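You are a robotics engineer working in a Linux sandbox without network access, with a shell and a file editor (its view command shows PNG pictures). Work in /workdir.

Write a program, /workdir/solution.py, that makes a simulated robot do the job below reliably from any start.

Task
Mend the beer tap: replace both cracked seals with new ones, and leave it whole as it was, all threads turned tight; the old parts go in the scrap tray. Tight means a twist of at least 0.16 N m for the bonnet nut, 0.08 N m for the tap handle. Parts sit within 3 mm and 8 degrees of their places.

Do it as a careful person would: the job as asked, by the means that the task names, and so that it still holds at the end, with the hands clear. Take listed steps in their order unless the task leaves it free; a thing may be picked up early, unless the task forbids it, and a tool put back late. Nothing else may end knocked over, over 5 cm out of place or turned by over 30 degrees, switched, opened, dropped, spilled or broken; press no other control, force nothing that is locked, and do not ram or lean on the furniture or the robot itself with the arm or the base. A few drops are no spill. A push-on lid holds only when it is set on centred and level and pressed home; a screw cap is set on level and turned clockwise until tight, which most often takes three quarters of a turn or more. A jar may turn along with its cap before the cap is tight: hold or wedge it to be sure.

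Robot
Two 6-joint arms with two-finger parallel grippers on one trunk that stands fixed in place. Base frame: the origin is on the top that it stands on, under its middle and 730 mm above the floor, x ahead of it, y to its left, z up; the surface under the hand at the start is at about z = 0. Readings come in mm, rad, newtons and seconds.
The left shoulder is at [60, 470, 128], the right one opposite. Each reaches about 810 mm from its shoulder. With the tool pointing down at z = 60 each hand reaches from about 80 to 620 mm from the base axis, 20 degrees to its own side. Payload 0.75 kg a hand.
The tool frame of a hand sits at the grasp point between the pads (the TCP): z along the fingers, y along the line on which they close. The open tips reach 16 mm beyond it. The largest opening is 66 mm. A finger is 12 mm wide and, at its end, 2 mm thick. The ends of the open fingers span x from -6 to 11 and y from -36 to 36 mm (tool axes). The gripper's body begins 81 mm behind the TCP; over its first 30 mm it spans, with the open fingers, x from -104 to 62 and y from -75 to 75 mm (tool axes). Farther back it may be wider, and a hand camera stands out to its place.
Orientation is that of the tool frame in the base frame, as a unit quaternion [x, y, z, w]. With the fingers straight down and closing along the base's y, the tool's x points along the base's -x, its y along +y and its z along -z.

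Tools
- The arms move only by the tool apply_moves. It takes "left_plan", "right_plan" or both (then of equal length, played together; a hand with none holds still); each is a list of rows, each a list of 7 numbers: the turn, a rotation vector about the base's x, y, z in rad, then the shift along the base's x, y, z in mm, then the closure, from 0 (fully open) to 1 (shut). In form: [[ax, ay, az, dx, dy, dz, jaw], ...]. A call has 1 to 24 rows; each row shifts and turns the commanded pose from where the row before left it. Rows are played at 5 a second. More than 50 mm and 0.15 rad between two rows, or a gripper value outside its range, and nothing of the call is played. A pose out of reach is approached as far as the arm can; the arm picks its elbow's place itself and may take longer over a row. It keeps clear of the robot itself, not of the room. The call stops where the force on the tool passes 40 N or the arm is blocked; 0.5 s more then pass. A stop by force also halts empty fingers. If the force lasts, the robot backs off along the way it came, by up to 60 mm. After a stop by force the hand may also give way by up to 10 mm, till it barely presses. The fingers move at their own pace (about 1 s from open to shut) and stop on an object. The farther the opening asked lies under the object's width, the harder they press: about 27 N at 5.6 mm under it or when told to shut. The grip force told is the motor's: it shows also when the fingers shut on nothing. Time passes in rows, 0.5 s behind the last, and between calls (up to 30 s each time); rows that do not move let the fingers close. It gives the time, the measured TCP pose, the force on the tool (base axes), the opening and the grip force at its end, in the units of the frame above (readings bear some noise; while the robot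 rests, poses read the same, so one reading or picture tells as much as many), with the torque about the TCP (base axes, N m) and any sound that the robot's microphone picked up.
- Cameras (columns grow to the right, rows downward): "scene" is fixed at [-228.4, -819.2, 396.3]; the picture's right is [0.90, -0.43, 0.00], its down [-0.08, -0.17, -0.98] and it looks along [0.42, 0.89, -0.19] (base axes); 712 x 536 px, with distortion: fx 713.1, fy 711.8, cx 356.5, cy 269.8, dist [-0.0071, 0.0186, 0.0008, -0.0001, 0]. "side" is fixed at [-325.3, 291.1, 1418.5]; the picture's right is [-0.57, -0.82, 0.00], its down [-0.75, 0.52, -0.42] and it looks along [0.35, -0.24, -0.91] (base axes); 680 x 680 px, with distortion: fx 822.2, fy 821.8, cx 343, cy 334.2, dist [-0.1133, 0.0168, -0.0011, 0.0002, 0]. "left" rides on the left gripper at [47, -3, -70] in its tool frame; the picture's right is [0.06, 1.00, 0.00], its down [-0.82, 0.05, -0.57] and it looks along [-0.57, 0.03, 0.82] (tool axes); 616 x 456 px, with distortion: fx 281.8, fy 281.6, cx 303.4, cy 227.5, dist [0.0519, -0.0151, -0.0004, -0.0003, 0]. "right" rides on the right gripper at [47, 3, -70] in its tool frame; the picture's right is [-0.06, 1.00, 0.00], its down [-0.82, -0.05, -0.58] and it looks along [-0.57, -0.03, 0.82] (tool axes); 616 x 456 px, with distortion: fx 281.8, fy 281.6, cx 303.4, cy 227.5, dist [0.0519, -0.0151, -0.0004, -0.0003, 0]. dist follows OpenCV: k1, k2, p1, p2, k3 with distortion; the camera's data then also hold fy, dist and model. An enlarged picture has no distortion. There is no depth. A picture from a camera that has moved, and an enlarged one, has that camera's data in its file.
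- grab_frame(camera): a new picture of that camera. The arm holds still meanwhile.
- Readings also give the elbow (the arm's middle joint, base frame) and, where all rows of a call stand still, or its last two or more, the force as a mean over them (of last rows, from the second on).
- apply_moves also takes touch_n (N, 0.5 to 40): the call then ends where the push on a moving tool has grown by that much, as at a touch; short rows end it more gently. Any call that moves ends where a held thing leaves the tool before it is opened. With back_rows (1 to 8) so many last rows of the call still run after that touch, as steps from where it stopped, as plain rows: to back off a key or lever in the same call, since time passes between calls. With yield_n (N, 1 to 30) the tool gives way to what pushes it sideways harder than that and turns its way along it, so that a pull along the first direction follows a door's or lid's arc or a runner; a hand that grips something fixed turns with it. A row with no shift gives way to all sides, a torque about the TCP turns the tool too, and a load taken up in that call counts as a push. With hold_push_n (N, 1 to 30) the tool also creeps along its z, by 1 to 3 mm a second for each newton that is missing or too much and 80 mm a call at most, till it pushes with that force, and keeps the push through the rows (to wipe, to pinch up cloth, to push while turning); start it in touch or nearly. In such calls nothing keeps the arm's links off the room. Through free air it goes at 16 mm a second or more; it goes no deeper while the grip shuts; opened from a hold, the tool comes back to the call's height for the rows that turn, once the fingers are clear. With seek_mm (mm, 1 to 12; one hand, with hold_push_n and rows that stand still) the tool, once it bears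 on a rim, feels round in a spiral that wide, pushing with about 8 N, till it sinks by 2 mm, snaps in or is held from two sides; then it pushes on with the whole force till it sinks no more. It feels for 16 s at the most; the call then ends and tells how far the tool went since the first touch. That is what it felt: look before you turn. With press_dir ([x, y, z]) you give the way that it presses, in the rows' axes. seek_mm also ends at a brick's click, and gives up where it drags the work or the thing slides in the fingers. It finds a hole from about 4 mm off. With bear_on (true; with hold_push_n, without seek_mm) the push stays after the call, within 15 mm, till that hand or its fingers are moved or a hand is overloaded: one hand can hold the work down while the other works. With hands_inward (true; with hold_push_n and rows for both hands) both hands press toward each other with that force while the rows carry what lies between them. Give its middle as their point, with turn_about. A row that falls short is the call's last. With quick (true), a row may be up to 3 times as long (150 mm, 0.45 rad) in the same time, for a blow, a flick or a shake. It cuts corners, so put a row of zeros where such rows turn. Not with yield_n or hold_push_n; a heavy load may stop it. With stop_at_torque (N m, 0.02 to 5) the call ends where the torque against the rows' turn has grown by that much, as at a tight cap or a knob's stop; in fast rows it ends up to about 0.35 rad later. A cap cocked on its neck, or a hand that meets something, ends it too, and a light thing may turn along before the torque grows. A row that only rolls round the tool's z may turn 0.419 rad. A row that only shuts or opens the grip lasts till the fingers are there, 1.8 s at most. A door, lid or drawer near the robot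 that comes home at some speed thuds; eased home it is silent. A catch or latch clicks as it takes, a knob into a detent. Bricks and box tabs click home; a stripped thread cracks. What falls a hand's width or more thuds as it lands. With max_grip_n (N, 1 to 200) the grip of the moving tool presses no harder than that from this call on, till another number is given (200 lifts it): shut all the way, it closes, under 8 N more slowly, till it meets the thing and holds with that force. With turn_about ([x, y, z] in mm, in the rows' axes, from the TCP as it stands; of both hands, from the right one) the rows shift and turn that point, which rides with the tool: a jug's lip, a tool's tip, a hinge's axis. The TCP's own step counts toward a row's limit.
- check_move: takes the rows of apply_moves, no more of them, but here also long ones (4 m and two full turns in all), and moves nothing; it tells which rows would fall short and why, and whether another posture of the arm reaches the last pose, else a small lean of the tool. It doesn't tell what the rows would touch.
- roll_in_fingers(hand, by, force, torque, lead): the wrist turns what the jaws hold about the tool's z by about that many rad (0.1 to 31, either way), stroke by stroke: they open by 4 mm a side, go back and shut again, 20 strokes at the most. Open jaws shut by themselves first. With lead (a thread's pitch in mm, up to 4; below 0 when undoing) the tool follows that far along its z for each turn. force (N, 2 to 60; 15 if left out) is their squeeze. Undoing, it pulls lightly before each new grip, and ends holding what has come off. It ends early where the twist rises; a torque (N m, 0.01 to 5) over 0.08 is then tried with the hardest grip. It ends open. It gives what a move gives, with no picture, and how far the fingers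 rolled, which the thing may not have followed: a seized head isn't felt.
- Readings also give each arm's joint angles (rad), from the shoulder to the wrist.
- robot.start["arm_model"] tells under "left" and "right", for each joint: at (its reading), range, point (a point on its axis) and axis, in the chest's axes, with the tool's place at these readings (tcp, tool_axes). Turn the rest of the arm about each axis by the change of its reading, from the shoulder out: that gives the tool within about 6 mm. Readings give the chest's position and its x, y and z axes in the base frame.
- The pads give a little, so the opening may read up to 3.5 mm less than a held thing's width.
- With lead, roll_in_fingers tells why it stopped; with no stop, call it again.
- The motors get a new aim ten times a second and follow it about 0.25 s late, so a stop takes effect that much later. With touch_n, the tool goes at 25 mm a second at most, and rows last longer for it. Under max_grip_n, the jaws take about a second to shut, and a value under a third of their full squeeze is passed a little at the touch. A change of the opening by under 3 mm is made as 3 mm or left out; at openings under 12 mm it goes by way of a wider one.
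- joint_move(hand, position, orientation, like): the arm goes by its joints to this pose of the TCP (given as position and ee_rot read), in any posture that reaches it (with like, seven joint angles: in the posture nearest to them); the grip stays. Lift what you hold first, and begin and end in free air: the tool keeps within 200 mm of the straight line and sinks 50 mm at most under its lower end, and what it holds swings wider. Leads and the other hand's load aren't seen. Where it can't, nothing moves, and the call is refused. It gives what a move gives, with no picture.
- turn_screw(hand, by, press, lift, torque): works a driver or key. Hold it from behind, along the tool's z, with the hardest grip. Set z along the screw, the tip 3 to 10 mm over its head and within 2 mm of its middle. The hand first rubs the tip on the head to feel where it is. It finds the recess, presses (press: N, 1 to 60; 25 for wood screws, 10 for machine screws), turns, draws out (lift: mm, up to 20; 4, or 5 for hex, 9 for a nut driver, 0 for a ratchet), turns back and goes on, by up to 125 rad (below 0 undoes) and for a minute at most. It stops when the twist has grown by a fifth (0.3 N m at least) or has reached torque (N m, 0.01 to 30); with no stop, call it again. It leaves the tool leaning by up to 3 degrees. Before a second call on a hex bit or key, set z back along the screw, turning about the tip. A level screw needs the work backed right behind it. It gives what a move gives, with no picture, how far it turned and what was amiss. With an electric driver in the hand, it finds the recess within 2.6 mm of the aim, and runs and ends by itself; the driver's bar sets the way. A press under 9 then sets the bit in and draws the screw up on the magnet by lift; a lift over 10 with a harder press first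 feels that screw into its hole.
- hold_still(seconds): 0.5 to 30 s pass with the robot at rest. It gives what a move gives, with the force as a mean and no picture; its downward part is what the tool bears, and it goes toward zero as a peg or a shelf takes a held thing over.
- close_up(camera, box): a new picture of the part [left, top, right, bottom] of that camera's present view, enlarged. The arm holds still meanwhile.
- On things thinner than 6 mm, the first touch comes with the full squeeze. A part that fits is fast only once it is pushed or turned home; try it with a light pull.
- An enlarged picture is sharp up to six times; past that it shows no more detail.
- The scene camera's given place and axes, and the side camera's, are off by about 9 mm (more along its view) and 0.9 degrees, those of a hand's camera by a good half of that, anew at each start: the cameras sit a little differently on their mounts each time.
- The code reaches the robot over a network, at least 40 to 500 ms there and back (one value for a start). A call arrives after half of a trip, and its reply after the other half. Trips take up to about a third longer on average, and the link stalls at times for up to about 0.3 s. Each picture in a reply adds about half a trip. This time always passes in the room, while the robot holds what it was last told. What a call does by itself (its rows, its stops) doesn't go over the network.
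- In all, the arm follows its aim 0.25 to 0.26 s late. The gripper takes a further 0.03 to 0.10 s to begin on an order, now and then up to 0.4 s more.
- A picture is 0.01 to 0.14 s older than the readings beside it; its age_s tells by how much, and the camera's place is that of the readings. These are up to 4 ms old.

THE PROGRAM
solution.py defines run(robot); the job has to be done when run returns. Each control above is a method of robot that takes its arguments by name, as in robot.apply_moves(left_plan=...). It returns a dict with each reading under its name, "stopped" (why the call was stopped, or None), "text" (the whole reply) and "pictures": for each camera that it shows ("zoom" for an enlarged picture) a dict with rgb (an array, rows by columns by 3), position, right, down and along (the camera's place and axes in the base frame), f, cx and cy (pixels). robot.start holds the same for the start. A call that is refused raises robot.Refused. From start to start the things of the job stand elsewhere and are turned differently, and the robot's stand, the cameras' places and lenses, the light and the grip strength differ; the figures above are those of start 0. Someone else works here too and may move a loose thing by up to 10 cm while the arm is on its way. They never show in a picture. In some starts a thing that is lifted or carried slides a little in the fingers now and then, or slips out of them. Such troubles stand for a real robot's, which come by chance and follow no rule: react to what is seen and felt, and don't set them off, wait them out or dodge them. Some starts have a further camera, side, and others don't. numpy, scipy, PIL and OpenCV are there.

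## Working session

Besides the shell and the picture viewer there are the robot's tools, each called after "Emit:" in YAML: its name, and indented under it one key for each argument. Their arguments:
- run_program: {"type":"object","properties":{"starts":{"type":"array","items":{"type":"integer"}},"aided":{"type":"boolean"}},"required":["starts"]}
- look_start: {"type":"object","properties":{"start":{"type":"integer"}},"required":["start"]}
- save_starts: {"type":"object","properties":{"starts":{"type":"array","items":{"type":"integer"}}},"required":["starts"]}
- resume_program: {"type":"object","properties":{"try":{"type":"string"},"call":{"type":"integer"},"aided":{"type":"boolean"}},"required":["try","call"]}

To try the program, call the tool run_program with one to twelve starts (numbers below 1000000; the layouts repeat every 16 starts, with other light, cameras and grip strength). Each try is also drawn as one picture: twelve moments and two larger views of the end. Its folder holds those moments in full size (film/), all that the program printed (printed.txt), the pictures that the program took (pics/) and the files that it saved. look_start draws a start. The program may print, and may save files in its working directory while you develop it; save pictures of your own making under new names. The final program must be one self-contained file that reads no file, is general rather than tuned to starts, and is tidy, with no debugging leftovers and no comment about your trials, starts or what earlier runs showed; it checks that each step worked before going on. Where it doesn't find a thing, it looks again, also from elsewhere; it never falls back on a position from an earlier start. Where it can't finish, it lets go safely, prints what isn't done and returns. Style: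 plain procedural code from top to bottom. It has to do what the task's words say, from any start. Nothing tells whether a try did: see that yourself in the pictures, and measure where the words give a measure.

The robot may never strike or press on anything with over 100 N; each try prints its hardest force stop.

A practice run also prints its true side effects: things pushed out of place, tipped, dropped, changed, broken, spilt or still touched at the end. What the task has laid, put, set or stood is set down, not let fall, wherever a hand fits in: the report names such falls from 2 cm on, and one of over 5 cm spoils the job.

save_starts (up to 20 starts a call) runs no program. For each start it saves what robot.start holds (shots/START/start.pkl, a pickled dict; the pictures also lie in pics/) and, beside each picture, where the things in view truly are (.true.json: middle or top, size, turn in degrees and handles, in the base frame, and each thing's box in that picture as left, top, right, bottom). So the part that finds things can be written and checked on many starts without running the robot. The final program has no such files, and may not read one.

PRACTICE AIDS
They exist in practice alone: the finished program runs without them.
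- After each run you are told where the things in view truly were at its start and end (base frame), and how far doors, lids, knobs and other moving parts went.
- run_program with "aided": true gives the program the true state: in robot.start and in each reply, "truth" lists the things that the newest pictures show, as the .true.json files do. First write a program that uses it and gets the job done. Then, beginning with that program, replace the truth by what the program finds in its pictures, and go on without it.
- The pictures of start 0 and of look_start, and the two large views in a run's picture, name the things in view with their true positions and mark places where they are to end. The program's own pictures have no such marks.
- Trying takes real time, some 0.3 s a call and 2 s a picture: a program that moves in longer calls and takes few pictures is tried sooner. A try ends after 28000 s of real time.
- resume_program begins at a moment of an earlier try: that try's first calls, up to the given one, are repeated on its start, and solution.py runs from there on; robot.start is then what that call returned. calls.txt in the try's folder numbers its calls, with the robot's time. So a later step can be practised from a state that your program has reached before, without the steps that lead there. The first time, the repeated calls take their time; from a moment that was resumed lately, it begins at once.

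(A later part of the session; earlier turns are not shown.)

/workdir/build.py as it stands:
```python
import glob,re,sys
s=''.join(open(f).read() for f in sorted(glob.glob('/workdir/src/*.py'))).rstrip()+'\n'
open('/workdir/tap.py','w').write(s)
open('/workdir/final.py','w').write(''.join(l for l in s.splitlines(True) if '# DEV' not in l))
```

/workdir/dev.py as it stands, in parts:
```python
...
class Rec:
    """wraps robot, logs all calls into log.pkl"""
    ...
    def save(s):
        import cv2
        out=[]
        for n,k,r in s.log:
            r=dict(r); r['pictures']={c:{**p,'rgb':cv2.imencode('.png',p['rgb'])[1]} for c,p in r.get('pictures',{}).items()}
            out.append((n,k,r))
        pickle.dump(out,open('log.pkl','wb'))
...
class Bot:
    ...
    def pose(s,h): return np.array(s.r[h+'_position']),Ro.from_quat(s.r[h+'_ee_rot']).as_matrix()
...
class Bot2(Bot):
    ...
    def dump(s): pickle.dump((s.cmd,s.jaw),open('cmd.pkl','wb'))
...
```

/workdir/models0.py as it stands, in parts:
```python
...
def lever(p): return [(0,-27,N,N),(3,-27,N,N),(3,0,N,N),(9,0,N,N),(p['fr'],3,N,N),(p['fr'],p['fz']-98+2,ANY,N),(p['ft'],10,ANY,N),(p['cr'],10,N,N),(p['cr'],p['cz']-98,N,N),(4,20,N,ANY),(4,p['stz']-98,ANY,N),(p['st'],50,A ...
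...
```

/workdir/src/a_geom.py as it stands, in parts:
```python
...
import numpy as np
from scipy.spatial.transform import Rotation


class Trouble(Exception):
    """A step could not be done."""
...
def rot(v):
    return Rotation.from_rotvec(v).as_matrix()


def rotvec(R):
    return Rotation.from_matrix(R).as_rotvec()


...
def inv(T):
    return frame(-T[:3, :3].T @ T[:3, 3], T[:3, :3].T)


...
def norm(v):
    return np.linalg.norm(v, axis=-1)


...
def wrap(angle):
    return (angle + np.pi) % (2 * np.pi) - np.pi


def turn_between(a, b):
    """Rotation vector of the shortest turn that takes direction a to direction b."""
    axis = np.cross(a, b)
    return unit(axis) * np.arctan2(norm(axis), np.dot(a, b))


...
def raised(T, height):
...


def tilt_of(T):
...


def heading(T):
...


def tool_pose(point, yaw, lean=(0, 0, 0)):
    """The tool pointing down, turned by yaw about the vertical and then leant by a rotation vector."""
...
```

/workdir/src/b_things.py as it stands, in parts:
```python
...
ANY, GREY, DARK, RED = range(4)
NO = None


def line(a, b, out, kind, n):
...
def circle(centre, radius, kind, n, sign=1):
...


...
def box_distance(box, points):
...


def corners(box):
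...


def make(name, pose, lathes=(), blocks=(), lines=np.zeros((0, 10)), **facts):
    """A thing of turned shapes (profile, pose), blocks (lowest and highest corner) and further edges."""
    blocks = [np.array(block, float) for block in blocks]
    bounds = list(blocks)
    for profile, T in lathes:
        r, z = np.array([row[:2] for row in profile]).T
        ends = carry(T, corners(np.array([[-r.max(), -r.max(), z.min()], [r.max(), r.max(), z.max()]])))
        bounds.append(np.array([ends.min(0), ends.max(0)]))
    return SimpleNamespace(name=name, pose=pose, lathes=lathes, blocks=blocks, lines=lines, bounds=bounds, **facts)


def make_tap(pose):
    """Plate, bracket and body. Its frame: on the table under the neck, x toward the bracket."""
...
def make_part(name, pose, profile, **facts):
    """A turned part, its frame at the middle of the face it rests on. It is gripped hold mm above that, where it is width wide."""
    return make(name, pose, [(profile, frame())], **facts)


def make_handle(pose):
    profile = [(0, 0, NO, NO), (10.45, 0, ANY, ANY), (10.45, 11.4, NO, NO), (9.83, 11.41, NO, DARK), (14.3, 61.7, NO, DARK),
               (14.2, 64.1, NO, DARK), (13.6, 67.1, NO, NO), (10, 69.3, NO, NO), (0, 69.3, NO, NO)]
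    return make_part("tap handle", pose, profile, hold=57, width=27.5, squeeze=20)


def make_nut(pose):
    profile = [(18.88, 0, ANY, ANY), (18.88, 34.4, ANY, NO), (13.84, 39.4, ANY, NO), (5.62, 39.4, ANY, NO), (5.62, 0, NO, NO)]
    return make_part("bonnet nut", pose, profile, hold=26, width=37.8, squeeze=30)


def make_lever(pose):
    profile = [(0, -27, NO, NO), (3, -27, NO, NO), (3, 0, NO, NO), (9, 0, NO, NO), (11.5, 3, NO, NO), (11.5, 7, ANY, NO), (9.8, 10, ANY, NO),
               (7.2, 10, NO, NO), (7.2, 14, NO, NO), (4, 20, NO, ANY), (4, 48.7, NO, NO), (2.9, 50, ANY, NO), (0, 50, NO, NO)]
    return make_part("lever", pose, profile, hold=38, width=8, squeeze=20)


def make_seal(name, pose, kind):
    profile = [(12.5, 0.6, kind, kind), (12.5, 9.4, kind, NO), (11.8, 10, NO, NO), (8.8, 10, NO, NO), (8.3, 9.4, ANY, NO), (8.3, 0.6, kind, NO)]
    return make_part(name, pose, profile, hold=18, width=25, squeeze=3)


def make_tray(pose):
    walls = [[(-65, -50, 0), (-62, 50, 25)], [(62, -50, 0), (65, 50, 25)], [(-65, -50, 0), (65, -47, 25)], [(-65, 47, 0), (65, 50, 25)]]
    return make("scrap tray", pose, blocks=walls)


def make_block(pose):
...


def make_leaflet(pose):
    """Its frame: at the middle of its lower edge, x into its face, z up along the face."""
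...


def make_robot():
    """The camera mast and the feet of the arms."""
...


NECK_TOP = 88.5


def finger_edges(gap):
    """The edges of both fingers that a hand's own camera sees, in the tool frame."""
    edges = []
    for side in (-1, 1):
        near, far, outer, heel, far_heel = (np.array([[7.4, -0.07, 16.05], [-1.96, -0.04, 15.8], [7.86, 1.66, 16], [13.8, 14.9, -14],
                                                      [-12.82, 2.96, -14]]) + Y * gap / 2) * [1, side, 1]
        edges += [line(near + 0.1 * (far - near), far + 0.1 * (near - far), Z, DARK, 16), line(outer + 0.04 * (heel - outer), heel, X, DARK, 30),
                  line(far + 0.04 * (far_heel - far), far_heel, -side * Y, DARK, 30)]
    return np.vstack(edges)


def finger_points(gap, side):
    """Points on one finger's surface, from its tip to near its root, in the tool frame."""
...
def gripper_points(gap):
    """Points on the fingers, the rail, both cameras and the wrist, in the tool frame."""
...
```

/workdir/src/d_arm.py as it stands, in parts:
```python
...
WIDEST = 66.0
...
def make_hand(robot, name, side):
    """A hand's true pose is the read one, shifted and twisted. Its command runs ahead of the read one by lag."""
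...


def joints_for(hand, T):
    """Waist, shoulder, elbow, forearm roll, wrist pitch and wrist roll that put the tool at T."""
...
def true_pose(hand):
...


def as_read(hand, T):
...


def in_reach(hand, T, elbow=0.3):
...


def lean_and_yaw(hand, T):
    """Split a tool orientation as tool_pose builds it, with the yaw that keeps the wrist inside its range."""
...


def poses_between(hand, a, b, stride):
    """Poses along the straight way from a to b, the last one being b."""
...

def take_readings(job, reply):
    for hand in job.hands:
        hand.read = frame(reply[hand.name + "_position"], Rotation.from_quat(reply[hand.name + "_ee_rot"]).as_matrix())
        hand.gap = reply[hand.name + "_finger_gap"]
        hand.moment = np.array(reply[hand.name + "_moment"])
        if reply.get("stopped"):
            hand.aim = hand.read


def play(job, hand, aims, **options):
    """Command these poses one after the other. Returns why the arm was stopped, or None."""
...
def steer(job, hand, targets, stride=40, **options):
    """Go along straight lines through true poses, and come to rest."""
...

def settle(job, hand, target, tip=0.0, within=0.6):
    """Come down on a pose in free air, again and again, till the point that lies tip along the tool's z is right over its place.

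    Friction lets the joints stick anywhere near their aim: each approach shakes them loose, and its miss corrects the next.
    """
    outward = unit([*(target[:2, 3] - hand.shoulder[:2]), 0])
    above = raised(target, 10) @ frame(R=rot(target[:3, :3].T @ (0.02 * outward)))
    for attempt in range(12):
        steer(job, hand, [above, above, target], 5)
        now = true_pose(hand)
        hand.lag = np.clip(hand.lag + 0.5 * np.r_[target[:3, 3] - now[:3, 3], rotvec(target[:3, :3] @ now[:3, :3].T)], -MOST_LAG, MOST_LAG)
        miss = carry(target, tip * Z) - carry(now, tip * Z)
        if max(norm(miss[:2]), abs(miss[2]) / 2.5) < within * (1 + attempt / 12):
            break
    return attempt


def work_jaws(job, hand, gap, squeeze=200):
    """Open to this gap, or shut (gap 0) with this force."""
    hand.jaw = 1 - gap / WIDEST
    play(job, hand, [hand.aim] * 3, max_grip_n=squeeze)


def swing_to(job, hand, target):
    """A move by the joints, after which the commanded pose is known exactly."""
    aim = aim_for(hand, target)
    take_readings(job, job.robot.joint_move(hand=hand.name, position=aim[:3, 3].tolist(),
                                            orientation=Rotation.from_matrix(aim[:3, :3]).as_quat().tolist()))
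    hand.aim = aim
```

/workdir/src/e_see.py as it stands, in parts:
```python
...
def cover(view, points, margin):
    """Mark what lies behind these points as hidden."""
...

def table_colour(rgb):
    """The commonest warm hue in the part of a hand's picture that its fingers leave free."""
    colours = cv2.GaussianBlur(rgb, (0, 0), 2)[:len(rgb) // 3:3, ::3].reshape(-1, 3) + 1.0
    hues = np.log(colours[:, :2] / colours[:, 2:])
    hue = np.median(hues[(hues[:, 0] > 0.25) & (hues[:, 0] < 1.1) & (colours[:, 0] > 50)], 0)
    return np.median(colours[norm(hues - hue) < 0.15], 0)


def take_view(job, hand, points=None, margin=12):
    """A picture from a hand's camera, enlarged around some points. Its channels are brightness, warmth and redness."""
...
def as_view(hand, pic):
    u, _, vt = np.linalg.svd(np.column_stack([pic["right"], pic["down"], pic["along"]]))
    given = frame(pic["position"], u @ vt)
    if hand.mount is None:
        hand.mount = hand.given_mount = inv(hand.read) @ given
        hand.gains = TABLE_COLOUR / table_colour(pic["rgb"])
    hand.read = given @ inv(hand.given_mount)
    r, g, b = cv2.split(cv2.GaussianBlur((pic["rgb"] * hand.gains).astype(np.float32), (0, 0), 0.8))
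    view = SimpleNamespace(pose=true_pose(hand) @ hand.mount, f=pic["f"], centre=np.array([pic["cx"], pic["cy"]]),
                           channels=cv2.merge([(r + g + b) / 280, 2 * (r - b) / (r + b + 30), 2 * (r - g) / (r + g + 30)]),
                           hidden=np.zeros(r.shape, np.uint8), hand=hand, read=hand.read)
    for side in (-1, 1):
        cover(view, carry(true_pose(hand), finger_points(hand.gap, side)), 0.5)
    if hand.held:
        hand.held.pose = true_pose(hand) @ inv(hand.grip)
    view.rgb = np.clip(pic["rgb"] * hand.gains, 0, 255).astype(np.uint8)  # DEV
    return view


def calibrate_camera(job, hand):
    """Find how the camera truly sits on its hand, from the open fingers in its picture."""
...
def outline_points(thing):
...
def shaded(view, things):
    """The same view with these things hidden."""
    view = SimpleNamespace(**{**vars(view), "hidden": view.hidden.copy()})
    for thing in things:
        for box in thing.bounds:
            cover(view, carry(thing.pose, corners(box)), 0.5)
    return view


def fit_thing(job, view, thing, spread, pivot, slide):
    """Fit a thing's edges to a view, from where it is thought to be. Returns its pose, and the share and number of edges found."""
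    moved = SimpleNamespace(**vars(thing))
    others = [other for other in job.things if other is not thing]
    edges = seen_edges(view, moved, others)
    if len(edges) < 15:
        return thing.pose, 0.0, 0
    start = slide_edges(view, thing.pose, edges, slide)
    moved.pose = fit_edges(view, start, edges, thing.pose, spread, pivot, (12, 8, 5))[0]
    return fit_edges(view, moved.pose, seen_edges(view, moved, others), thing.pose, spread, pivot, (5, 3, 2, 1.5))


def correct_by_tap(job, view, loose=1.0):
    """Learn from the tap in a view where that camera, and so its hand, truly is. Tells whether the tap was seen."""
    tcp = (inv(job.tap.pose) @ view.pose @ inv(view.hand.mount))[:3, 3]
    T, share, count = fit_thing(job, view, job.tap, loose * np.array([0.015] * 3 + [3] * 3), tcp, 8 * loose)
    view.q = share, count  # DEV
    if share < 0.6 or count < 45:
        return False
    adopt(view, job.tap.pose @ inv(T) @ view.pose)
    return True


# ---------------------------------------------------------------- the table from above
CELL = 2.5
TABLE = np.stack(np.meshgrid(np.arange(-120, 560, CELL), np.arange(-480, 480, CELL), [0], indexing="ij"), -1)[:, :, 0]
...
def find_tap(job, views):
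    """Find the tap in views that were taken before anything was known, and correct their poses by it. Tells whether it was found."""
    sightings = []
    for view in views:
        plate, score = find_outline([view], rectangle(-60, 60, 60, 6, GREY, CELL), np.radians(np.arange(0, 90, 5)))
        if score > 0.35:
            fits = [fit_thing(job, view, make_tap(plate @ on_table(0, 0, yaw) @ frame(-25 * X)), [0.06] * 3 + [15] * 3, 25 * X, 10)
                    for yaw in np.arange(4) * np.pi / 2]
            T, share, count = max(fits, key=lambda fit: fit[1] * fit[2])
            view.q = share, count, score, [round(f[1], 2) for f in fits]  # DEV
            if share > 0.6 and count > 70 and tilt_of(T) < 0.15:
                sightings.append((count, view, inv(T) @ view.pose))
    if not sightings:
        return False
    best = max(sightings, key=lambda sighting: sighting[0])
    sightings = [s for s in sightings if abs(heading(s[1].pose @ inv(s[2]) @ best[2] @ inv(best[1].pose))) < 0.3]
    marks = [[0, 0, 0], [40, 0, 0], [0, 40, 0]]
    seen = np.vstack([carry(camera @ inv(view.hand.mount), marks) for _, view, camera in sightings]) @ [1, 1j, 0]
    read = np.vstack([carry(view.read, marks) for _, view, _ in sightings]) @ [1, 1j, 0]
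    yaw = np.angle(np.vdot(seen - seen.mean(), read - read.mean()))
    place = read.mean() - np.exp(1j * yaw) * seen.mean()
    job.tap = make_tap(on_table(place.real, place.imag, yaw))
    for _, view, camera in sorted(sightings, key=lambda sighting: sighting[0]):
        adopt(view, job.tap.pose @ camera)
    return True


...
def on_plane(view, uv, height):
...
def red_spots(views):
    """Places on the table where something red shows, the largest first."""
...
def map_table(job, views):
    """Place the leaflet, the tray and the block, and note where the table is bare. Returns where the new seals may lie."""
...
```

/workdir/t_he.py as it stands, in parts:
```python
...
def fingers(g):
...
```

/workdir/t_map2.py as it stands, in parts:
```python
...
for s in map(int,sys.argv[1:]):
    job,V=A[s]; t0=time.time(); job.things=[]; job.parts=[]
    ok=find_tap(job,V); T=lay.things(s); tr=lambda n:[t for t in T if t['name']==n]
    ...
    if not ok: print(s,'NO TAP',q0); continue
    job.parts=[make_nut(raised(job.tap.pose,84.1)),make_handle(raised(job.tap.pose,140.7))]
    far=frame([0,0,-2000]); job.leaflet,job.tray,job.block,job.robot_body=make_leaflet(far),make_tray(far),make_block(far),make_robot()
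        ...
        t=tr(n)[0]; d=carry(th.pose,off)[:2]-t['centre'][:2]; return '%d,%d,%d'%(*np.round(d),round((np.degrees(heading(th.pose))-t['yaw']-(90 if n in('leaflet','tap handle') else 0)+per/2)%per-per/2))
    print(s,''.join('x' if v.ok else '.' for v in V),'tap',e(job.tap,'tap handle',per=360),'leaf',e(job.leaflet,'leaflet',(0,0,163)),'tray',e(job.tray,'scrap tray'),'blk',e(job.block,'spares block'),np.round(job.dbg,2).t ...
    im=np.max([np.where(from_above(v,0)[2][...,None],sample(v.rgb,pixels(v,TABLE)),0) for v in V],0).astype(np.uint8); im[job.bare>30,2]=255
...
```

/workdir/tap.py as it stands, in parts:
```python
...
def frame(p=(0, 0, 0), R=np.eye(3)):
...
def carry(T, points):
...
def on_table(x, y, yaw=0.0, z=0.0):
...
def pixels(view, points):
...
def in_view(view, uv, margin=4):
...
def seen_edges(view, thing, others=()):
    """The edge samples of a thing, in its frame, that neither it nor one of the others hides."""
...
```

```bash
cd /workdir; python - <<'EOF'
s=open('/workdir/src/e_see.py').read()
s=s.replace('''            cover(view, carry(thing.pose, corners(box)), 0.5)
''','''            cover(view, carry(thing.pose, corners(box)), 1.5)
''').replace('''def fit_thing(job, view, thing, spread, pivot, slide):''','''def assembly(pose, parts):
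    """The tap as one thing with these parts in their seats."""
    tap = make_tap(pose)
    return make("tap", pose, tap.lathes + [(part.lathes[0][0], frame(part.seat * Z)) for part in parts], tap.blocks, tap.lines)


def fit_thing(view, thing, others, spread, pivot, slide):''').replace('''    others = [other for other in job.things if other is not thing]
''','').replace('''fit_thing(job, view, job.tap, loose * np.array([0.015] * 3 + [3] * 3), tcp, 8 * loose)''','''fit_thing(view, assembly(job.tap.pose, job.fitted), [part for part in job.parts if not among(part, job.fitted)],
                                loose * np.array([0.015] * 3 + [3] * 3), tcp, 8 * loose)''').replace('''fit_thing(job, view, make_tap(plate @ on_table(0, 0, yaw) @ frame(-25 * X)), [0.06] * 3 + [15] * 3, 25 * X, 10)''',
'''fit_thing(view, assembly(plate @ on_table(0, 0, yaw) @ frame(-25 * X), job.fitted), [], [0.06] * 3 + [15] * 3, 25 * X, 10)''').replace("if share > 0.6 and count > 70","if share > 0.75 and count > 100").replace("share < 0.6 or count < 45","share < 0.7 or count < 60")
s=s.replace("[part for part in job.parts if not among(part, job.fitted)]","[part for part in job.parts if part not in job.fitted]")
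open('/workdir/src/e_see.py','w').write(s)
s=open('/workdir/src/b_things.py').read()
s=s.replace('''blocks=walls)''','''blocks=walls + [[(-65, -50, 0), (65, 50, 4)]])''').replace("hold=57,","seat=140.7, hold=57,").replace("hold=26,","seat=84.1, hold=26,").replace("hold=38,","seat=NECK_TOP + 10, hold=38,").replace("profile, hold=18","profile, seat=None, hold=18")
s=s.replace("return SimpleNamespace(name=name, pose=pose, lathes","return Thing(name=name, pose=pose, lathes").replace('''def make(name''','''class Thing(SimpleNamespace):
    """A record that equals only itself."""
    __eq__, __ne__ = object.__eq__, object.__ne__


def make(name''')
open('/workdir/src/b_things.py','w').write(s)
s=open('/workdir/t_map2.py').read()
s=s.replace("job.things=[]; job.parts=[]","job.parts=job.fitted=[make_nut(frame()),make_handle(frame())]").replace("job.parts=[make_nut(raised","job.parts=job.fitted=[make_nut(raised").replace("np.round(job.dbg,2).tolist()","' '.join('%.2f'%x for x in job.dbg)")
open('/workdir/t_map2.py','w').write(s)
EOF
python build.py; python t_map2.py 0 1 2 3 4 5 6 7 8 9 10 11 12 13 14 15
```

```text
0 xx.xx. tap 2,6,-1 leaf 2,5,0 tray -2,8,2 blk 4,1,-2 1.00 0.99 seals [6, 3, 260, 255] 9s
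1 xx.xx. tap 0,6,-1 leaf 0,0,-1 tray -8,8,-1 blk 4,2,-2 1.00 0.99 seals [3, 6] 9s
2 xx.xxx tap 0,2,1 leaf -1,5,1 tray 4,5,-1 blk - 1.00 0.97 seals [3, 4] 10s
3 xx.xxx tap 3,10,-1 leaf 4,1,-2 tray -2,12,-3 blk 5,8,1 1.00 0.99 seals [6, 12] 9s
4 xx.... tap 4,0,1 leaf -3,129,1 tray 40,-26,-1 blk -2,2,2 0.68 0.94 seals [51, 1, 1, 36] 9s
5 xxxxxx tap 5,5,0 leaf 4,7,1 tray 8,6,0 blk 3,2,1 1.00 1.00 seals [4, 4] 9s
6 .xxxxx tap 1,-1,0 leaf 1,1,0 tray 0,4,-2 blk 2,-4,0 1.00 0.98 seals [2, 3] 9s
7 xx.xx. tap 5,-4,0 leaf 3,-3,0 tray 6,-1,2 blk 6,-9,-2 1.00 1.00 seals [8, 6] 9s
8 xx.xx. tap 0,-5,2 leaf -5,1,2 tray 4,3,5 blk 4,-6,4 1.00 0.60 seals [5, 13] 8s
9 xx.xxx tap -3,1,0 leaf -3,3,0 tray -2,2,0 blk -5,-1,0 1.00 0.92 seals [5, 2] 9s
10 xxx.xx tap 3,0,0 leaf 1,3,0 tray 8,2,3 blk 0,-2,-2 0.98 0.98 seals [17, 2] 9s
11 xx.xx. tap -14,3,1 leaf -15,9,2 tray -6,4,1 blk -8,4,1 1.00 0.67 seals [16, 16] 10s
12 xx.xxx tap 0,-1,1 leaf 0,3,1 tray 6,2,4 blk -4,-3,1 1.00 0.99 seals [5, 4] 9s
13 xxxxxx tap -1,-3,0 leaf -3,-1,-1 tray -4,0,-1 blk -3,-6,-3 1.00 0.98 seals [5, 4] 9s
14 xx.xx. tap 4,1,0 leaf -1,5,0 tray 2,3,-1 blk - 1.00 0.99 seals [2, 3] 10s
15 xx.xx. tap -1,-1,-1 leaf 1,-4,0 tray - blk 0,-6,-4 1.00 0.98 seals [3, 4] 9s
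```

View /workdir/tmp/m.png

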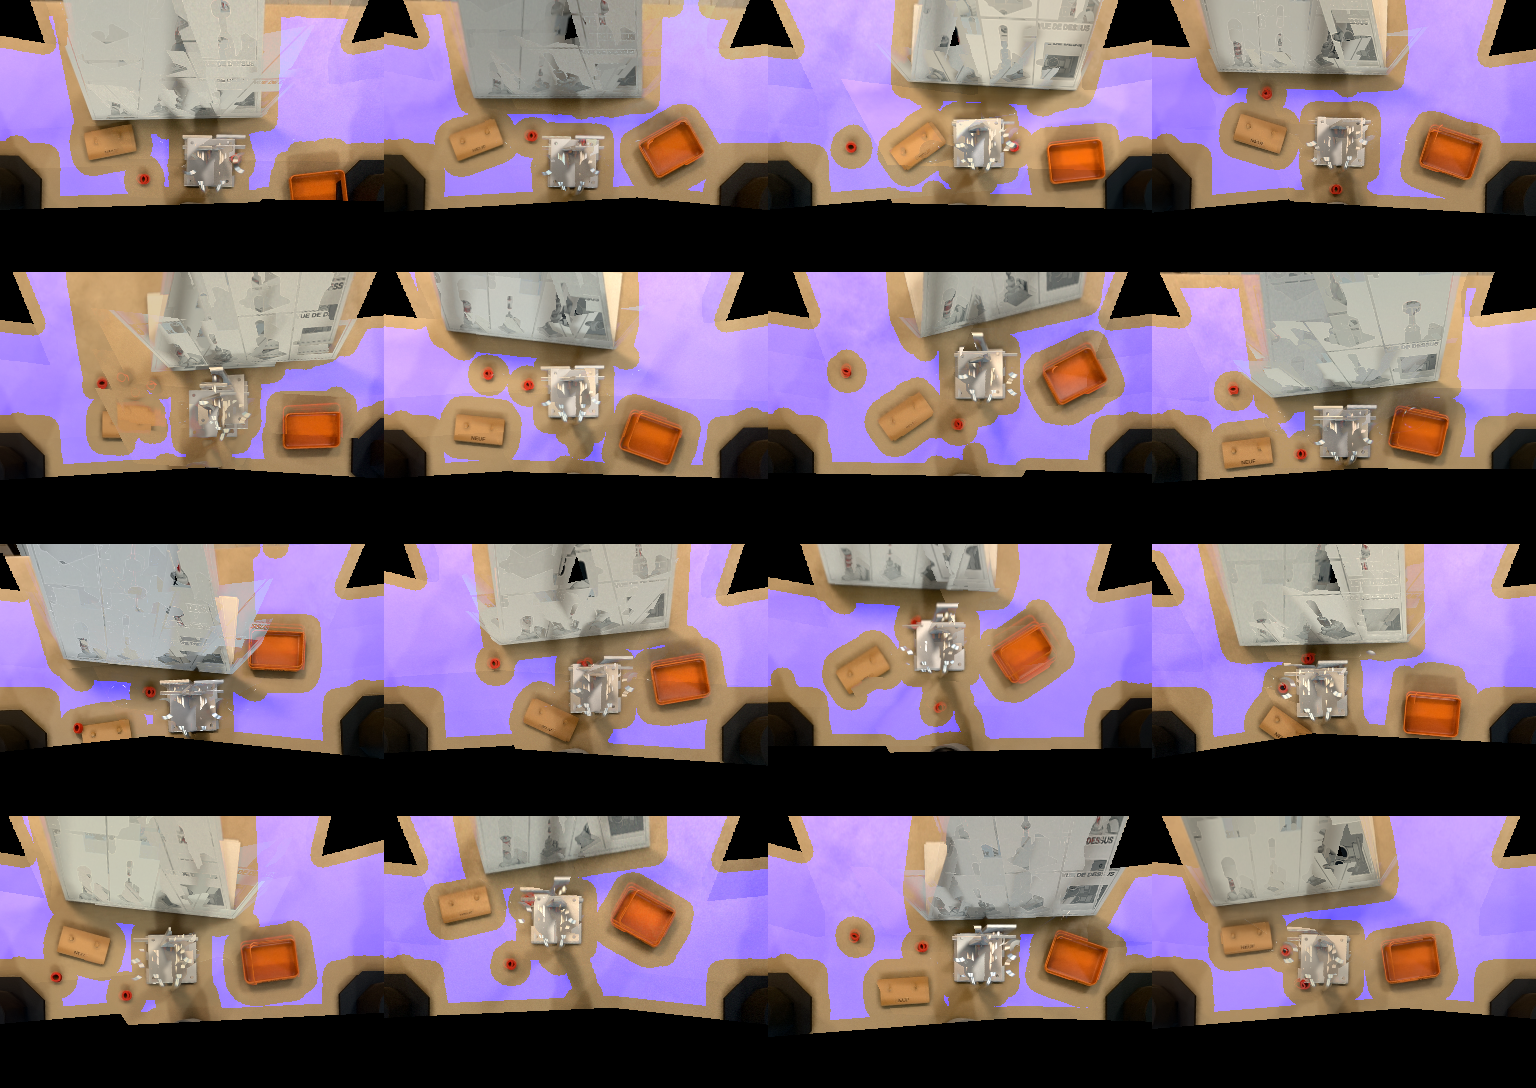

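```bash
cd /workdir; python - <<'EOF'
s=open('/workdir/src/b_things.py').read()
s=s.replace('''It is gripped hold mm above that, where it is width wide."""''','''On the tap that face is seat mm above the table.

    It is gripped hold mm above that face, where it is width wide, by the point pad of the tool, with a force of squeeze.
    """''').replace("hold=57,","hold=57, pad=(0, 0, 0),").replace("hold=26,","hold=26, pad=(0, 0, 0),").replace("hold=38,","hold=38, pad=(1.5, 0, 0),").replace("hold=18,","hold=5, pad=(2.9, 0, 13),")
s=s.replace('''NECK_TOP = 88.5


''','').replace('''NO = None
''','''NO = None
NECK_TOP = 88.5
''').replace('''def finger_edges(''','''def make_gripper(pose):
    return make("gripper", pose, blocks=[[(-31, -56, -80), (31, 56, 16)], [(-112, -78, -260), (72, 78, -70)]])


def finger_edges(''')
open('/workdir/src/b_things.py','w').write(s)
s=open('/workdir/src/d_arm.py').read()
i=s.index('def work_jaws'); j=s.index('def swing_to')
s=s[:i]+'''def open_jaws(job, hand, gap):
    hand.jaw, hand.held = 1 - min(gap / WIDEST, 1), None
    play(job, hand, [hand.aim] * 2)


def shut_jaws(job, hand, squeeze):
    hand.jaw = 1.0
    for _ in range(6):
        before = hand.gap
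        play(job, hand, [hand.aim] * 2, max_grip_n=squeeze)
        if before - hand.gap < 0.4:
            break


'''+s[j:]
s=s.replace('''        take_readings(job, reply)
        if reply["stopped"]:
''','''        take_readings(job, reply)
        if hand.held:
            hand.held.pose = true_pose(hand) @ inv(hand.grip)
        if reply["stopped"]:
            note("STOP", hand.name, reply["stopped"])  # DEV
''').replace('''    return attempt
''','''    note("   settled", attempt, miss, np.degrees(rotvec(target[:3, :3] @ now[:3, :3].T)))  # DEV
''')
open('/workdir/src/d_arm.py','w').write(s)
s=open('/workdir/src/a_geom.py').read()
s=s.replace('''import Rotation
''','''import Rotation
from devlog import note, keep  # DEV
''')
open('/workdir/src/a_geom.py','w').write(s)
s=open('/workdir/src/e_see.py').read()
s=s.replace('''    if hand.held:
        hand.held.pose = true_pose(hand) @ inv(hand.grip)
''','').replace('''    view.q = share, count  # DEV
    if share < 0.7''','''    keep(view, "tap %.2f %d" % (share, count))  # DEV
    note("   tap", view.hand.name, round(share, 2), count, carry(job.tap.pose @ inv(T), carry(job.tap.pose, tcp)) - carry(job.tap.pose, tcp), np.degrees(rotvec(job.tap.pose[:3, :3] @ T[:3, :3].T)))  # DEV
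    if share < 0.7''').replace('''    moved = SimpleNamespace(**vars(thing))''','''    moved = Thing(**vars(thing))''').replace("thing.pose, spread, pivot, (12, 8, 5))[0]","thing.pose, spread, pivot, (20, 12, 8, 5)[slide < 10:])[0]")
s=s.replace('''# ---------------------------------------------------------------- the table from above''','''def sight_tap(job, hand):
    """Correct a hand's pose by the tap, if its camera has enough of the tap before it."""
    tap = assembly(job.tap.pose, job.fitted)
    blind = SimpleNamespace(pose=true_pose(hand) @ hand.mount, f=hand.f, centre=hand.centre, hidden=np.zeros(hand.size[::-1], np.uint8))
    cover_fingers(blind, hand)
    points = carry(tap.pose, seen_edges(blind, tap, job.parts if hand.held else [])[:, :3]) if False else carry(tap.pose, seen_edges(blind, tap)[:, :3])
    points = points[in_view(blind, pixels(blind, points))]
    if len(points) < 100:
        return False
    view = take_view(job, hand, points)
    return correct_by_tap(job, view) or correct_by_tap(job, view, 3)


def fit_part(job, view, part, tilt, shift, start=None):
    """Fit a part that may be tilted and shifted by about so much. Returns its pose and the share of its edges that were found."""
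    moved = Thing(**{**vars(part), "pose": part.pose if start is None else start})
    others = [job.tap] + [other for other in job.parts if other is not part]
    T, share, count = fit_thing(view, moved, others, [tilt, tilt, 0.001, shift, shift, shift], part.hold * Z, 2.5 * shift)
    return T, share * (count >= 20)


def sight_part(job, hand, part, tilt, shift):
    """Take a close look at a part where it is thought to be, and correct its pose. Tells whether it is there."""
    view = take_view(job, hand, outline_points(part), 8 + 6 * shift)
    T, share = fit_part(job, view, part, tilt, shift)
    keep(view, "%s %.2f" % (part.name, share))  # DEV
    note("   part", part.name, round(share, 2), T[:3, 3] - part.pose[:3, 3], np.degrees(turn_between(part.pose[:3, 2], T[:3, 2])))  # DEV
    if share > 0.6:
        part.pose = T
    return share > 0.6


def sight_held(job, hand):
    """Correct how the held part sits in the fingers. Tells whether it was seen there."""
    hand.held.pose = true_pose(hand) @ inv(hand.grip)
    seen = sight_part(job, hand, hand.held, 0.05, 1.5)
    hand.grip = inv(hand.held.pose) @ true_pose(hand)
    return seen


def sight_loose_seal(job, hand, seal):
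    """Find a red seal near where it is thought to be, however it lies. Tells whether it is there."""
    middle = carry(seal.pose, 5 * Z)
    view = take_view(job, hand, middle + corners(np.array([[-35, -35, -5], [35, 35, 10]])))
    spots = [spot for spot in red_spots([view]) if norm(spot - middle) < 45 and all(
        norm(spot - other.pose[:3, 3]) > 15 for other in job.new if other is not seal)]
    if not spots:
        return False
    uv = pixels(view, min(spots, key=lambda spot: norm(spot - middle)))
    ways = [(0, 0, 5), (0, 0, 13)] + [(0.55, yaw, 11) for yaw in np.arange(8) * np.pi / 4] + [(np.pi / 2, yaw, 12.5) for yaw in np.arange(6) * np.pi / 6]
    fits = [fit_part(job, view, seal, 0.2, 4, frame(on_plane(view, uv, z), rot(yaw * Z) @ rot(tilt * Y)) @ frame(-5 * Z)) for tilt, yaw, z in ways]
    T, share = max(fits, key=lambda fit: fit[1] - 0.03 * tilt_of(fit[0]))
    fit_part(job, view, seal, 0.01, 0.2, T); keep(view, "loose %.2f" % share)  # DEV
    note("   loose", round(share, 2), T[:3, 3], round(np.degrees(tilt_of(T))), np.round([f[1] for f in fits], 1))  # DEV
    if share > 0.6:
        seal.pose = T
    return share > 0.6


# ---------------------------------------------------------------- the table from above''').replace('''carry(tap.pose, seen_edges(blind, tap, job.parts if hand.held else [])[:, :3]) if False else ''','').replace('''    for side in (-1, 1):
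        cover(view, carry(true_pose(hand), finger_points(hand.gap, side)), 0.5)
''','''    cover_fingers(view, hand)
    if hand.held:
        hand.held.pose = true_pose(hand) @ inv(hand.grip)
''').replace('''def table_colour(''','''def cover_fingers(view, hand):
    for side in (-1, 1):
        cover(view, carry(true_pose(hand), finger_points(hand.gap, side)), 0.5)


def table_colour(''')
open('/workdir/src/e_see.py','w').write(s)
EOF
cat > devlog.py <<'EOF'
import numpy as np, cv2, pickle
LINES=[]; IMS=[]; ROBOT=[None]; ON=[False]
def fmt(x):
    if isinstance(x,np.ndarray): return '['+' '.join(('%.1f'%v) for v in x.ravel())+']'
    if isinstance(x,float): return '%.2f'%x
    return str(x)
def ncalls(): return ROBOT[0].base+len(ROBOT[0].log)-1 if ROBOT[0] else 0
def note(*a): LINES.append('%d '%ncalls()+' '.join(map(fmt,a)))
def keep(v,label):
    if not ON[0]: return
    im=v.rgb.copy(); im[v.hidden>0]=im[v.hidden>0]//2+np.array([0,0,40],np.uint8)
    for uv,found in getattr(v,'debug',[])[-1:]:
        for p,f in zip(uv,found): cv2.circle(im,tuple((p*16).astype(int)),24,(0,255,0) if f else (255,0,255),-1,cv2.LINE_AA,4)
    cv2.putText(im,'%d %s'%(ncalls(),label),(5,445),0,.9,(255,255,0),2)
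    cv2.imwrite('fit_%04d_%d.jpg'%(ncalls(),len(IMS)),im[...,::-1]); IMS.append(label)
def flush(): open('notes.txt','w').write('\n'.join(LINES)+'\n')
EOF
cat > src/f_plan.py <<'EOF'
# ---------------------------------------------------------------- planning
SPINS = np.radians(np.arange(0, 360, 15))


def clearance(job, hand, poses, gap, skip=(), load=np.zeros((0, 3))):
    """How near the gripper, at each of these poses and with the points load in it, comes to anything."""
    body = np.vstack([gripper_points(gap), load])
    points = np.array([carry(T, body) for T in poses])
    nearest = 5 * points[..., 2].min(1)
    others = [make_gripper(true_pose(other)) for other in job.hands if other is not hand and not other.parked]
    for thing in [job.tap, job.leaflet, job.tray, job.block, job.robot_body] + job.parts + others:
        if thing not in skip:
            local = carry(inv(thing.pose), points)
            nearest = np.min([nearest] + [box_distance(box, local).min(1) for box in thing.bounds], 0)
    return nearest


def grip_on(part, spin, lean):
    """The tool's pose in a part's frame, spun about the part's axis and leant about the line on which the fingers close."""
    return frame(part.hold * Z, rot(spin * Z) @ rot(lean * Y) @ np.diag([-1.0, 1, -1])) @ frame(-np.array(part.pad))


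def opening_for(part):
    return part.width + 16


def pose_costs(job, hand, part, poses, rise):
    """How unfit each tool pose is for working on a part from rise mm above: infinite if out of reach or blocked."""
    costs = np.full(len(poses), np.inf)
    fit = [i for i, T in enumerate(poses) if in_reach(hand, T) and in_reach(hand, raised(T, rise))]
    if fit:
        room = np.min([clearance(job, hand, [raised(poses[i], h) for i in fit], opening_for(part), [part]) for h in (0, 15, rise)], 0)
        for i, free in zip(fit, room):
            elbow = joints_for(hand, as_read(hand, raised(poses[i], rise)))[2]
            lean, yaw = lean_and_yaw(hand, poses[i])
            if free > 2.5:
                costs[i] = 30 / min(free, 15) + 8 * max(0.7 - elbow, 0) + 4 * norm(lean) + 0.3 * abs(wrap(yaw))
    return costs


def rise_for(job, part, pose):
    """How far a part at this pose has to be lifted to come clear."""
    if norm(pose[:2, 3] - job.tap.pose[:2, 3]) > 10:
        return 45
    tops = [outline_points(thing)[:, 2].max() for thing in [job.tap] + job.fitted if thing is not part]
    return max(max(tops) - pose[2, 3] - part.bounds[0][0, 2] + 12, 35)


def best_grip(job, hand, part, goal, leans):
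    """The grip that suits both where a part lies and, spun as need be, its goal. Returns it with its cost."""
    best = None, np.inf
    for lean in leans:
        grips = [grip_on(part, spin, lean) for spin in SPINS]
        costs = pose_costs(job, hand, part, [part.pose @ grip for grip in grips], rise_for(job, part, part.pose))
        if goal is not None and costs.min() < best[1]:
            costs += pose_costs(job, hand, part, [goal @ grip for grip in grips], rise_for(job, part, goal)).min()
        if costs.min() < best[1]:
            best = grips[costs.argmin()], costs.min()
    return best


def best_spin(job, hand, goal):
    """The goal of the held part, spun about its axis to suit the hand."""
    goals = [goal @ frame(R=rot(spin * Z)) for spin in SPINS]
    costs = pose_costs(job, hand, hand.held, [T @ hand.grip for T in goals], rise_for(job, hand.held, goal))
    if np.isinf(costs.min()):
        raise Trouble(f"there is no way to bring the {hand.held.name} to its place")
    return goals[costs.argmin()]


def free_spots(job, part, near):
    """Poses on bare table with room for a part and the gripper, the nearest to a point first."""
    cells, bare = TABLE[::4, ::4].reshape(-1, 3), job.bare[::4, ::4].ravel()
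    room = np.minimum(bare + 20, norm(cells - job.tap.pose[:3, 3]) - 50)
    for thing in [job.tap, job.leaflet, job.tray, job.block] + [other for other in job.parts if other is not part]:
        distance = np.min([box_distance(box, carry(inv(thing.pose), cells + 10 * Z)) for box in thing.bounds], 0)
        room = np.minimum(room, distance - 12 * (thing in job.parts or thing is job.leaflet))
    order = np.argsort(norm(cells[:, :2] - near[:2]) - 4 * np.minimum(room, 60))
    return [frame(cell) for cell in cells[order[room[order] > 42]]]


def free_spot(job, part, hands, near, grip):
    """The first free spot at which each of these hands can work on a part with this grip."""
    for spot in free_spots(job, part, near):
        poses = [spot @ frame(R=rot(spin * Z)) @ grip for spin in SPINS[::2]]
        if all(pose_costs(job, hand, part, poses, 45).min() < 7 for hand in hands):
            return spot
    raise Trouble(f"there is no room on the table for the {part.name}")


def travel(job, hand, target):
    """Go up, across and down to a pose, no higher than it takes to stay clear. The other hand makes way first."""
    for other in job.hands:
        if other is not hand and not other.parked and not other.held:
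            park(job, other)
    here, best = true_pose(hand), None
    load = carry(inv(here), outline_points(hand.held)) if hand.held else np.zeros((0, 3))
    low = max(here[2, 3], target[2, 3])
    for height in np.arange(low, max(low + 1, 370), 15):
        a, b = raised(here, height - here[2, 3]), raised(target, height - target[2, 3])
        poses = poses_between(hand, a, b, 15)
        room = clearance(job, hand, [a] + poses, hand.gap, [hand.held], load)
        enough = np.minimum(20, 5 + 0.3 * np.minimum(*(np.array([norm(T[:2, 3] - end[:2, 3]) for T in [a] + poses]) for end in (a, b))))
        merit = min((room - enough).min(), 0) - 10 * np.mean([not in_reach(hand, T, 0.15) for T in poses])
        if best is None or merit > best[0]:
            best = merit, a, b
        if merit == 0:
            break
    note("   travel", hand.name, target[:3, 3], "at", best[1][2, 3], "merit", best[0])  # DEV
    hand.parked = False
    stopped = steer(job, hand, [best[1], best[1], best[2], best[2], target])
    if stopped:
        raise Trouble(f"the {hand.name} arm was stopped on its way: {stopped}")


def park(job, hand):
    travel(job, hand, tool_pose([200, hand.side * 380, 320], 0))
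    hand.parked = True


EOF
cat > src/g_job.py <<'EOF'
# ---------------------------------------------------------------- taking and placing
UPRIGHT = (0,)
LEANS = np.radians([0, 8, -8, 16, -16, 24, -24, 32, -32])


def seat_of(job, part):
    return raised(job.tap.pose, part.seat)


def look_at(job, hand, part):
    """Correct the hand's pose by the tap, then the part's. Tells whether the part is where it is thought to be."""
    sight_tap(job, hand)
    if part in job.new and part not in job.fitted:
        return sight_loose_seal(job, hand, part)
    return sight_part(job, hand, part, 0.02, 2 if part in job.fitted else 4)


def take(job, hand, part, goal, leans):
    """Grip a part so that it can be brought to goal."""
    note("TAKE", hand.name, part.name)  # DEV
    open_jaws(job, hand, max(opening_for(part), 50))
    for _ in range(4):
        grip, cost = best_grip(job, hand, part, goal, leans)
        if grip is None:
            raise Trouble(f"the {hand.name} hand can't get at the {part.name}")
        hover = raised(part.pose @ grip, max(outline_points(part)[:, 2].max() + 26 - (part.pose @ grip)[2, 3], 35))
        note("   grip", cost, np.degrees(np.r_[lean_and_yaw(hand, hover)]))  # DEV
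        travel(job, hand, hover)
        before = part.pose
        if not look_at(job, hand, part):
            raise Trouble(f"the {part.name} isn't where it was")
        if norm(part.pose[:3, 3] - before[:3, 3]) < 6 and norm(part.pose[:3, 2] - before[:3, 2]) < 0.12:
            part.pose = frame(part.pose[:3, 3], rot(turn_between(before[:3, 2], part.pose[:3, 2])) @ before[:3, :3])
            break
    open_jaws(job, hand, opening_for(part))
    steer(job, hand, [raised(part.pose @ grip, hover[2, 3] - (before @ grip)[2, 3]), raised(part.pose @ grip, 8)], 15)
    if part in job.fitted:
        sight_tap(job, hand)
    sight_part(job, hand, part, 0.02, 1.5)
    settle(job, hand, part.pose @ grip, part.pad[2])
    shut_jaws(job, hand, part.squeeze)
    note("   gap", hand.gap)  # DEV
    if not part.width - 5 < hand.gap < part.width + 2:
        raise Trouble(f"the fingers missed the {part.name}")
    hand.held, hand.grip = part, inv(part.pose) @ true_pose(hand)


def lift(job, hand):
    """Lift the held part clear of where it sat."""
    part = hand.held
    steer(job, hand, [raised(true_pose(hand), rise_for(job, part, part.pose) + 5)], 10)
    if part in job.fitted:
        job.fitted.remove(part)
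    if not sight_held(job, hand):
        raise Trouble(f"the {part.name} isn't in the fingers")


def let_go(job, hand):
    part = hand.held
    open_jaws(job, hand, part.width + 12)
    here = true_pose(hand)
    steer(job, hand, [raised(here, max(outline_points(part)[:, 2].max() + 32 - here[2, 3], 30))], 15)


def set_down(job, hand, goal):
    """Stand the held part on the table or in the tray."""
    note("SET DOWN", hand.name, hand.held.name, goal[:3, 3])  # DEV
    part, goal = hand.held, best_spin(job, hand, goal)
    travel(job, hand, raised(goal, 35) @ hand.grip)
    sight_tap(job, hand)
    sight_held(job, hand)
    settle(job, hand, raised(goal, 8) @ hand.grip, within=1.5)
    for depth in (1, 3, 5, 7):
        steer(job, hand, [raised(goal, -depth) @ hand.grip], 3)
        note("   down", depth, part.pose[2, 3] - goal[2, 3])  # DEV
        if part.pose[2, 3] - goal[2, 3] > 2.2 - depth:
            break
    part.pose = frame([*part.pose[:2, 3], goal[2, 3]], goal[:3, :3])
    let_go(job, hand)


def bring_over_tap(job, hand, goal):
    """Carry the held part over the tap and look at both."""
    travel(job, hand, raised(goal, rise_for(job, hand.held, goal)) @ hand.grip)
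    if not sight_held(job, hand) or not sight_tap(job, hand):
        raise Trouble(f"the {hand.held.name} and the tap can't both be seen")


def lower(job, hand, goal, stages, press):
    """Lower the held part onto the tap, lining it up anew at each of the heights stages. Returns how far above goal it stays."""
    part = hand.held
    tip = carry(inv(hand.grip), part.bounds[0][0, 2] * Z)[2]
    for height in stages:
        settle(job, hand, raised(goal, height) @ hand.grip, tip, 0.5)
    steer(job, hand, [raised(goal, -press) @ hand.grip], 4)
    note("   lowered", part.name, part.pose[:3, 3] - goal[:3, 3], np.degrees(tilt_of(part.pose)))  # DEV
    return part.pose[2, 3] - goal[2, 3]


# ---------------------------------------------------------------- threads
def roll(job, hand, angle, step=0.4, **options):
    """Turn the tool about its own axis, clockwise from above if angle is positive."""
    n = int(abs(angle) / step) + 1
    return play(job, hand, [hand.aim @ frame(R=rot(angle * (i + 1) / n * Z)) for i in range(n)], **options)


def roll_to(job, hand, wrist, **options):
    return roll(job, hand, wrist - joints_for(hand, hand.aim)[5], **options)


def comes_off(job, hand):
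    """Pull at the held part. If its thread holds, the hand goes back."""
    aim, height = hand.aim, hand.read[2, 3]
    play(job, hand, [raised(aim, h) for h in (4, 8, 12, 12)])
    note("   pull", hand.read[2, 3] - height, hand.gap)  # DEV
    if hand.read[2, 3] - height > 5:
        return True
    play(job, hand, [aim])
    return False


def unscrew(job, hand, part):
    take(job, hand, part, None, UPRIGHT)
    for _ in range(12):
        open_jaws(job, hand, part.width + 10)
        roll_to(job, hand, 2.8)
        shut_jaws(job, hand, part.squeeze)
        roll_to(job, hand, -2.8)
        if comes_off(job, hand):
            break
    else:
        raise Trouble(f"the {part.name} doesn't come off")
    part.pose = frame([*job.tap.pose[:2, 3], true_pose(hand)[2, 3] - part.hold])
    hand.held, hand.grip = part, inv(part.pose) @ true_pose(hand)
    roll_to(job, hand, joints_for(hand, hand.aim)[0])
    lift(job, hand)
    set_down(job, hand, free_spot(job, part, [hand], job.tap.pose[:3, 3] + hand.side * 60 * Y, grip_on(part, 0, 0)))
    look_at(job, hand, part)


# ---------------------------------------------------------------- the job
def survey(job):
    views = []
    for hand in job.hands:
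        for x in (50, 140, 230, 320):
            steer(job, hand, [tool_pose([x, hand.side * 170, 335], 0)])
            if hand.mount is None:
                calibrate_camera(job, hand)
            views.append(take_view(job, hand))
        steer(job, hand, [tool_pose([200, hand.side * 380, 320], 0)])
    if not find_tap(job, views):
        raise Trouble("the tap can't be found")
    for part in job.fitted:
        part.pose = seat_of(job, part)
    job.parts = job.fitted[:]
    for view in views:
        view.pose = frame(view.read[:3, 3] + view.hand.shift, view.hand.twist @ view.read[:3, :3]) @ view.hand.mount
        correct_by_tap(job, view, 1.5) or correct_by_tap(job, view, 4)
    job.new = [make_seal("new seal", frame(spot * [1, 1, 0]), RED) for spot in map_table(job, views)[:2]]
    job.parts += job.new
    note("SURVEY", job.tap.pose[:3, 3], np.degrees(heading(job.tap.pose)), [s.pose[:2, 3].round() for s in job.new])  # DEV


def begin(robot):
    nowhere = frame(-2000 * Z)
    job = SimpleNamespace(robot=robot, hands=[make_hand(robot, "left", 1), make_hand(robot, "right", -1)], handle=make_handle(nowhere),
                          nut=make_nut(nowhere), lever=make_lever(nowhere), leaflet=make_leaflet(nowhere), tray=make_tray(nowhere),
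                          block=make_block(nowhere), robot_body=make_robot())
    job.fitted = [job.nut, job.handle]
    take_readings(job, robot.start)
    for hand in job.hands:
        swing_to(job, hand, tool_pose([200, hand.side * 380, 340], 0))
        hand.parked = True
    return job


def nearer_hand(job, point):
    return min(job.hands, key=lambda hand: norm(hand.shoulder[:2] - point[:2]) + hand.side * 15)


def uncover(job, part, seat):
    part.seat = seat
    part.pose = seat_of(job, part)
    job.fitted.append(part)
    job.parts.append(part)
    return part


def scrap(job, seal, side):
    hand = job.hands[1]
    goal = job.tray.pose @ frame([side * 24, 0, 4])
    take(job, hand, seal, goal, LEANS)
    lift(job, hand)
    set_down(job, hand, goal)
    look_at(job, hand, seal)


def step_survey(job):
    survey(job)


def step_handle(job):
    unscrew(job, nearer_hand(job, job.tap.pose[:3, 3]), job.handle)
    uncover(job, job.lever, job.lever.seat)


def step_nut(job):
    unscrew(job, nearer_hand(job, job.tap.pose[:3, 3]), job.nut)
    job.old = [uncover(job, make_seal("cracked seal", frame(), DARK), NECK_TOP + h) for h in (0, 20)]


def step_upper(job):
    scrap(job, job.old[1], 1)


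def step_stage(job):
    right = job.hands[1]
    for seal, h in zip(job.new, (0, 20)):
        seal.seat = NECK_TOP + h
        if best_grip(job, right, seal, None, UPRIGHT)[1] > 7:
            hand = nearer_hand(job, seal.pose[:3, 3])
            spot = free_spot(job, seal, job.hands, (job.tap.pose[:3, 3] + seal.pose[:3, 3]) / 2, grip_on(seal, 0, 0))
            take(job, hand, seal, spot, LEANS)
            lift(job, hand)
            set_down(job, hand, spot)
            look_at(job, hand, seal)


def step_lever(job):
    left = job.hands[0]
    take(job, left, job.lever, None, LEANS)
    lift(job, left)
    park(job, left)


def step_lower(job):
    scrap(job, job.old[0], -1)


def fit_seal(job, seal, stages):
    hand = job.hands[1]
    take(job, hand, seal, seat_of(job, seal), LEANS)
    lift(job, hand)
    goal = best_spin(job, hand, seat_of(job, seal))
    bring_over_tap(job, hand, goal)
    lower(job, hand, goal, stages, 1)
    seal.pose = goal
    job.fitted.append(seal)
    let_go(job, hand)
    look_at(job, hand, seal)


def step_new_lower(job):
    fit_seal(job, job.new[0], [7])


def step_lever_in(job):
    hand, goal = job.hands[0], seat_of(job, job.lever)
    bring_over_tap(job, hand, goal)
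    lower(job, hand, goal, [31], 2)
    job.lever.pose = goal
    job.fitted.append(job.lever)
    let_go(job, hand)
    look_at(job, hand, job.lever)


def step_new_upper(job):
    fit_seal(job, job.new[1], [44, 13])


STEPS = [step_survey, step_handle, step_nut, step_upper, step_stage, step_lever, step_lower, step_new_lower, step_lever_in, step_new_upper]
EOF
python build.py
cat > harness.py <<'EOF'
import sys,pickle,traceback,json,os
import dev,devlog,tap
from devlog import note
def run(robot,first=0,last=99,resume=None,extra=None):
    robot=dev.Rec(robot); robot.base=0; devlog.ROBOT[0]=robot; devlog.ON[0]=True
    try:
        if resume:
            job,robot.base=pickle.load(open(f'/workdir/runs/{resume}/job{first}.pkl','rb')); job.robot=robot
        else: job=tap.begin(robot)
        for i,step in list(enumerate(tap.STEPS))[first:last]:
            note('==',i,step.__name__); step(job); truth(robot)
            job.robot=None; pickle.dump((job,devlog.ncalls()),open(f'job{i+1}.pkl','wb')); job.robot=robot
        if extra: extra(job)
        print('done',devlog.ncalls())
    except Exception as e:
        note(traceback.format_exc()); print(devlog.ncalls(),[l for l in devlog.LINES if '==' in l][-1:],repr(e), '' if isinstance(e,tap.Trouble) else traceback.format_exc()[-600:])
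    finally: robot.save(); devlog.flush()
def truth(robot):
    for n,k,r in robot.log[::-1]:
        if r.get('truth') and n=='close_up':
            note('   TRUTH',[(t['name'][-6:],t['centre'],t['yaw'],t.get('tilt')) for t in r['truth'] if 'centre' in t and any(x in t['name'] for x in('handle','lever','nut','seal'))]); return
EOF
cat > solution.py <<'EOF'
import sys; sys.path.insert(0,'/workdir')
import harness
def run(robot): harness.run(robot)
EOF
cat > fits.py <<'EOF'
import sys,glob,cv2,numpy as np
d=sorted(glob.glob('/workdir/runs/'+sys.argv[1]+'*'))[-1]; a,b=int(sys.argv[2]),int(sys.argv[3]); cols=int(sys.argv[4]) if len(sys.argv)>4 else 5; w=min(1600//cols,616)
F=[f for f in sorted(glob.glob(d+'/fit_*.jpg')) if a<=int(f.split('fit_')[1][:4])<=b]
ims=[cv2.resize(cv2.imread(f),(w,w*456//616),interpolation=cv2.INTER_AREA) for f in F]; ims+=[ims[0]*0]*(-len(ims)%cols)
cv2.imwrite('/workdir/tmp/m.png',np.vstack([np.hstack(ims[i:i+cols]) for i in range(0,len(ims),cols)])); print(len(F))
EOF
```

```text
(no output)
```

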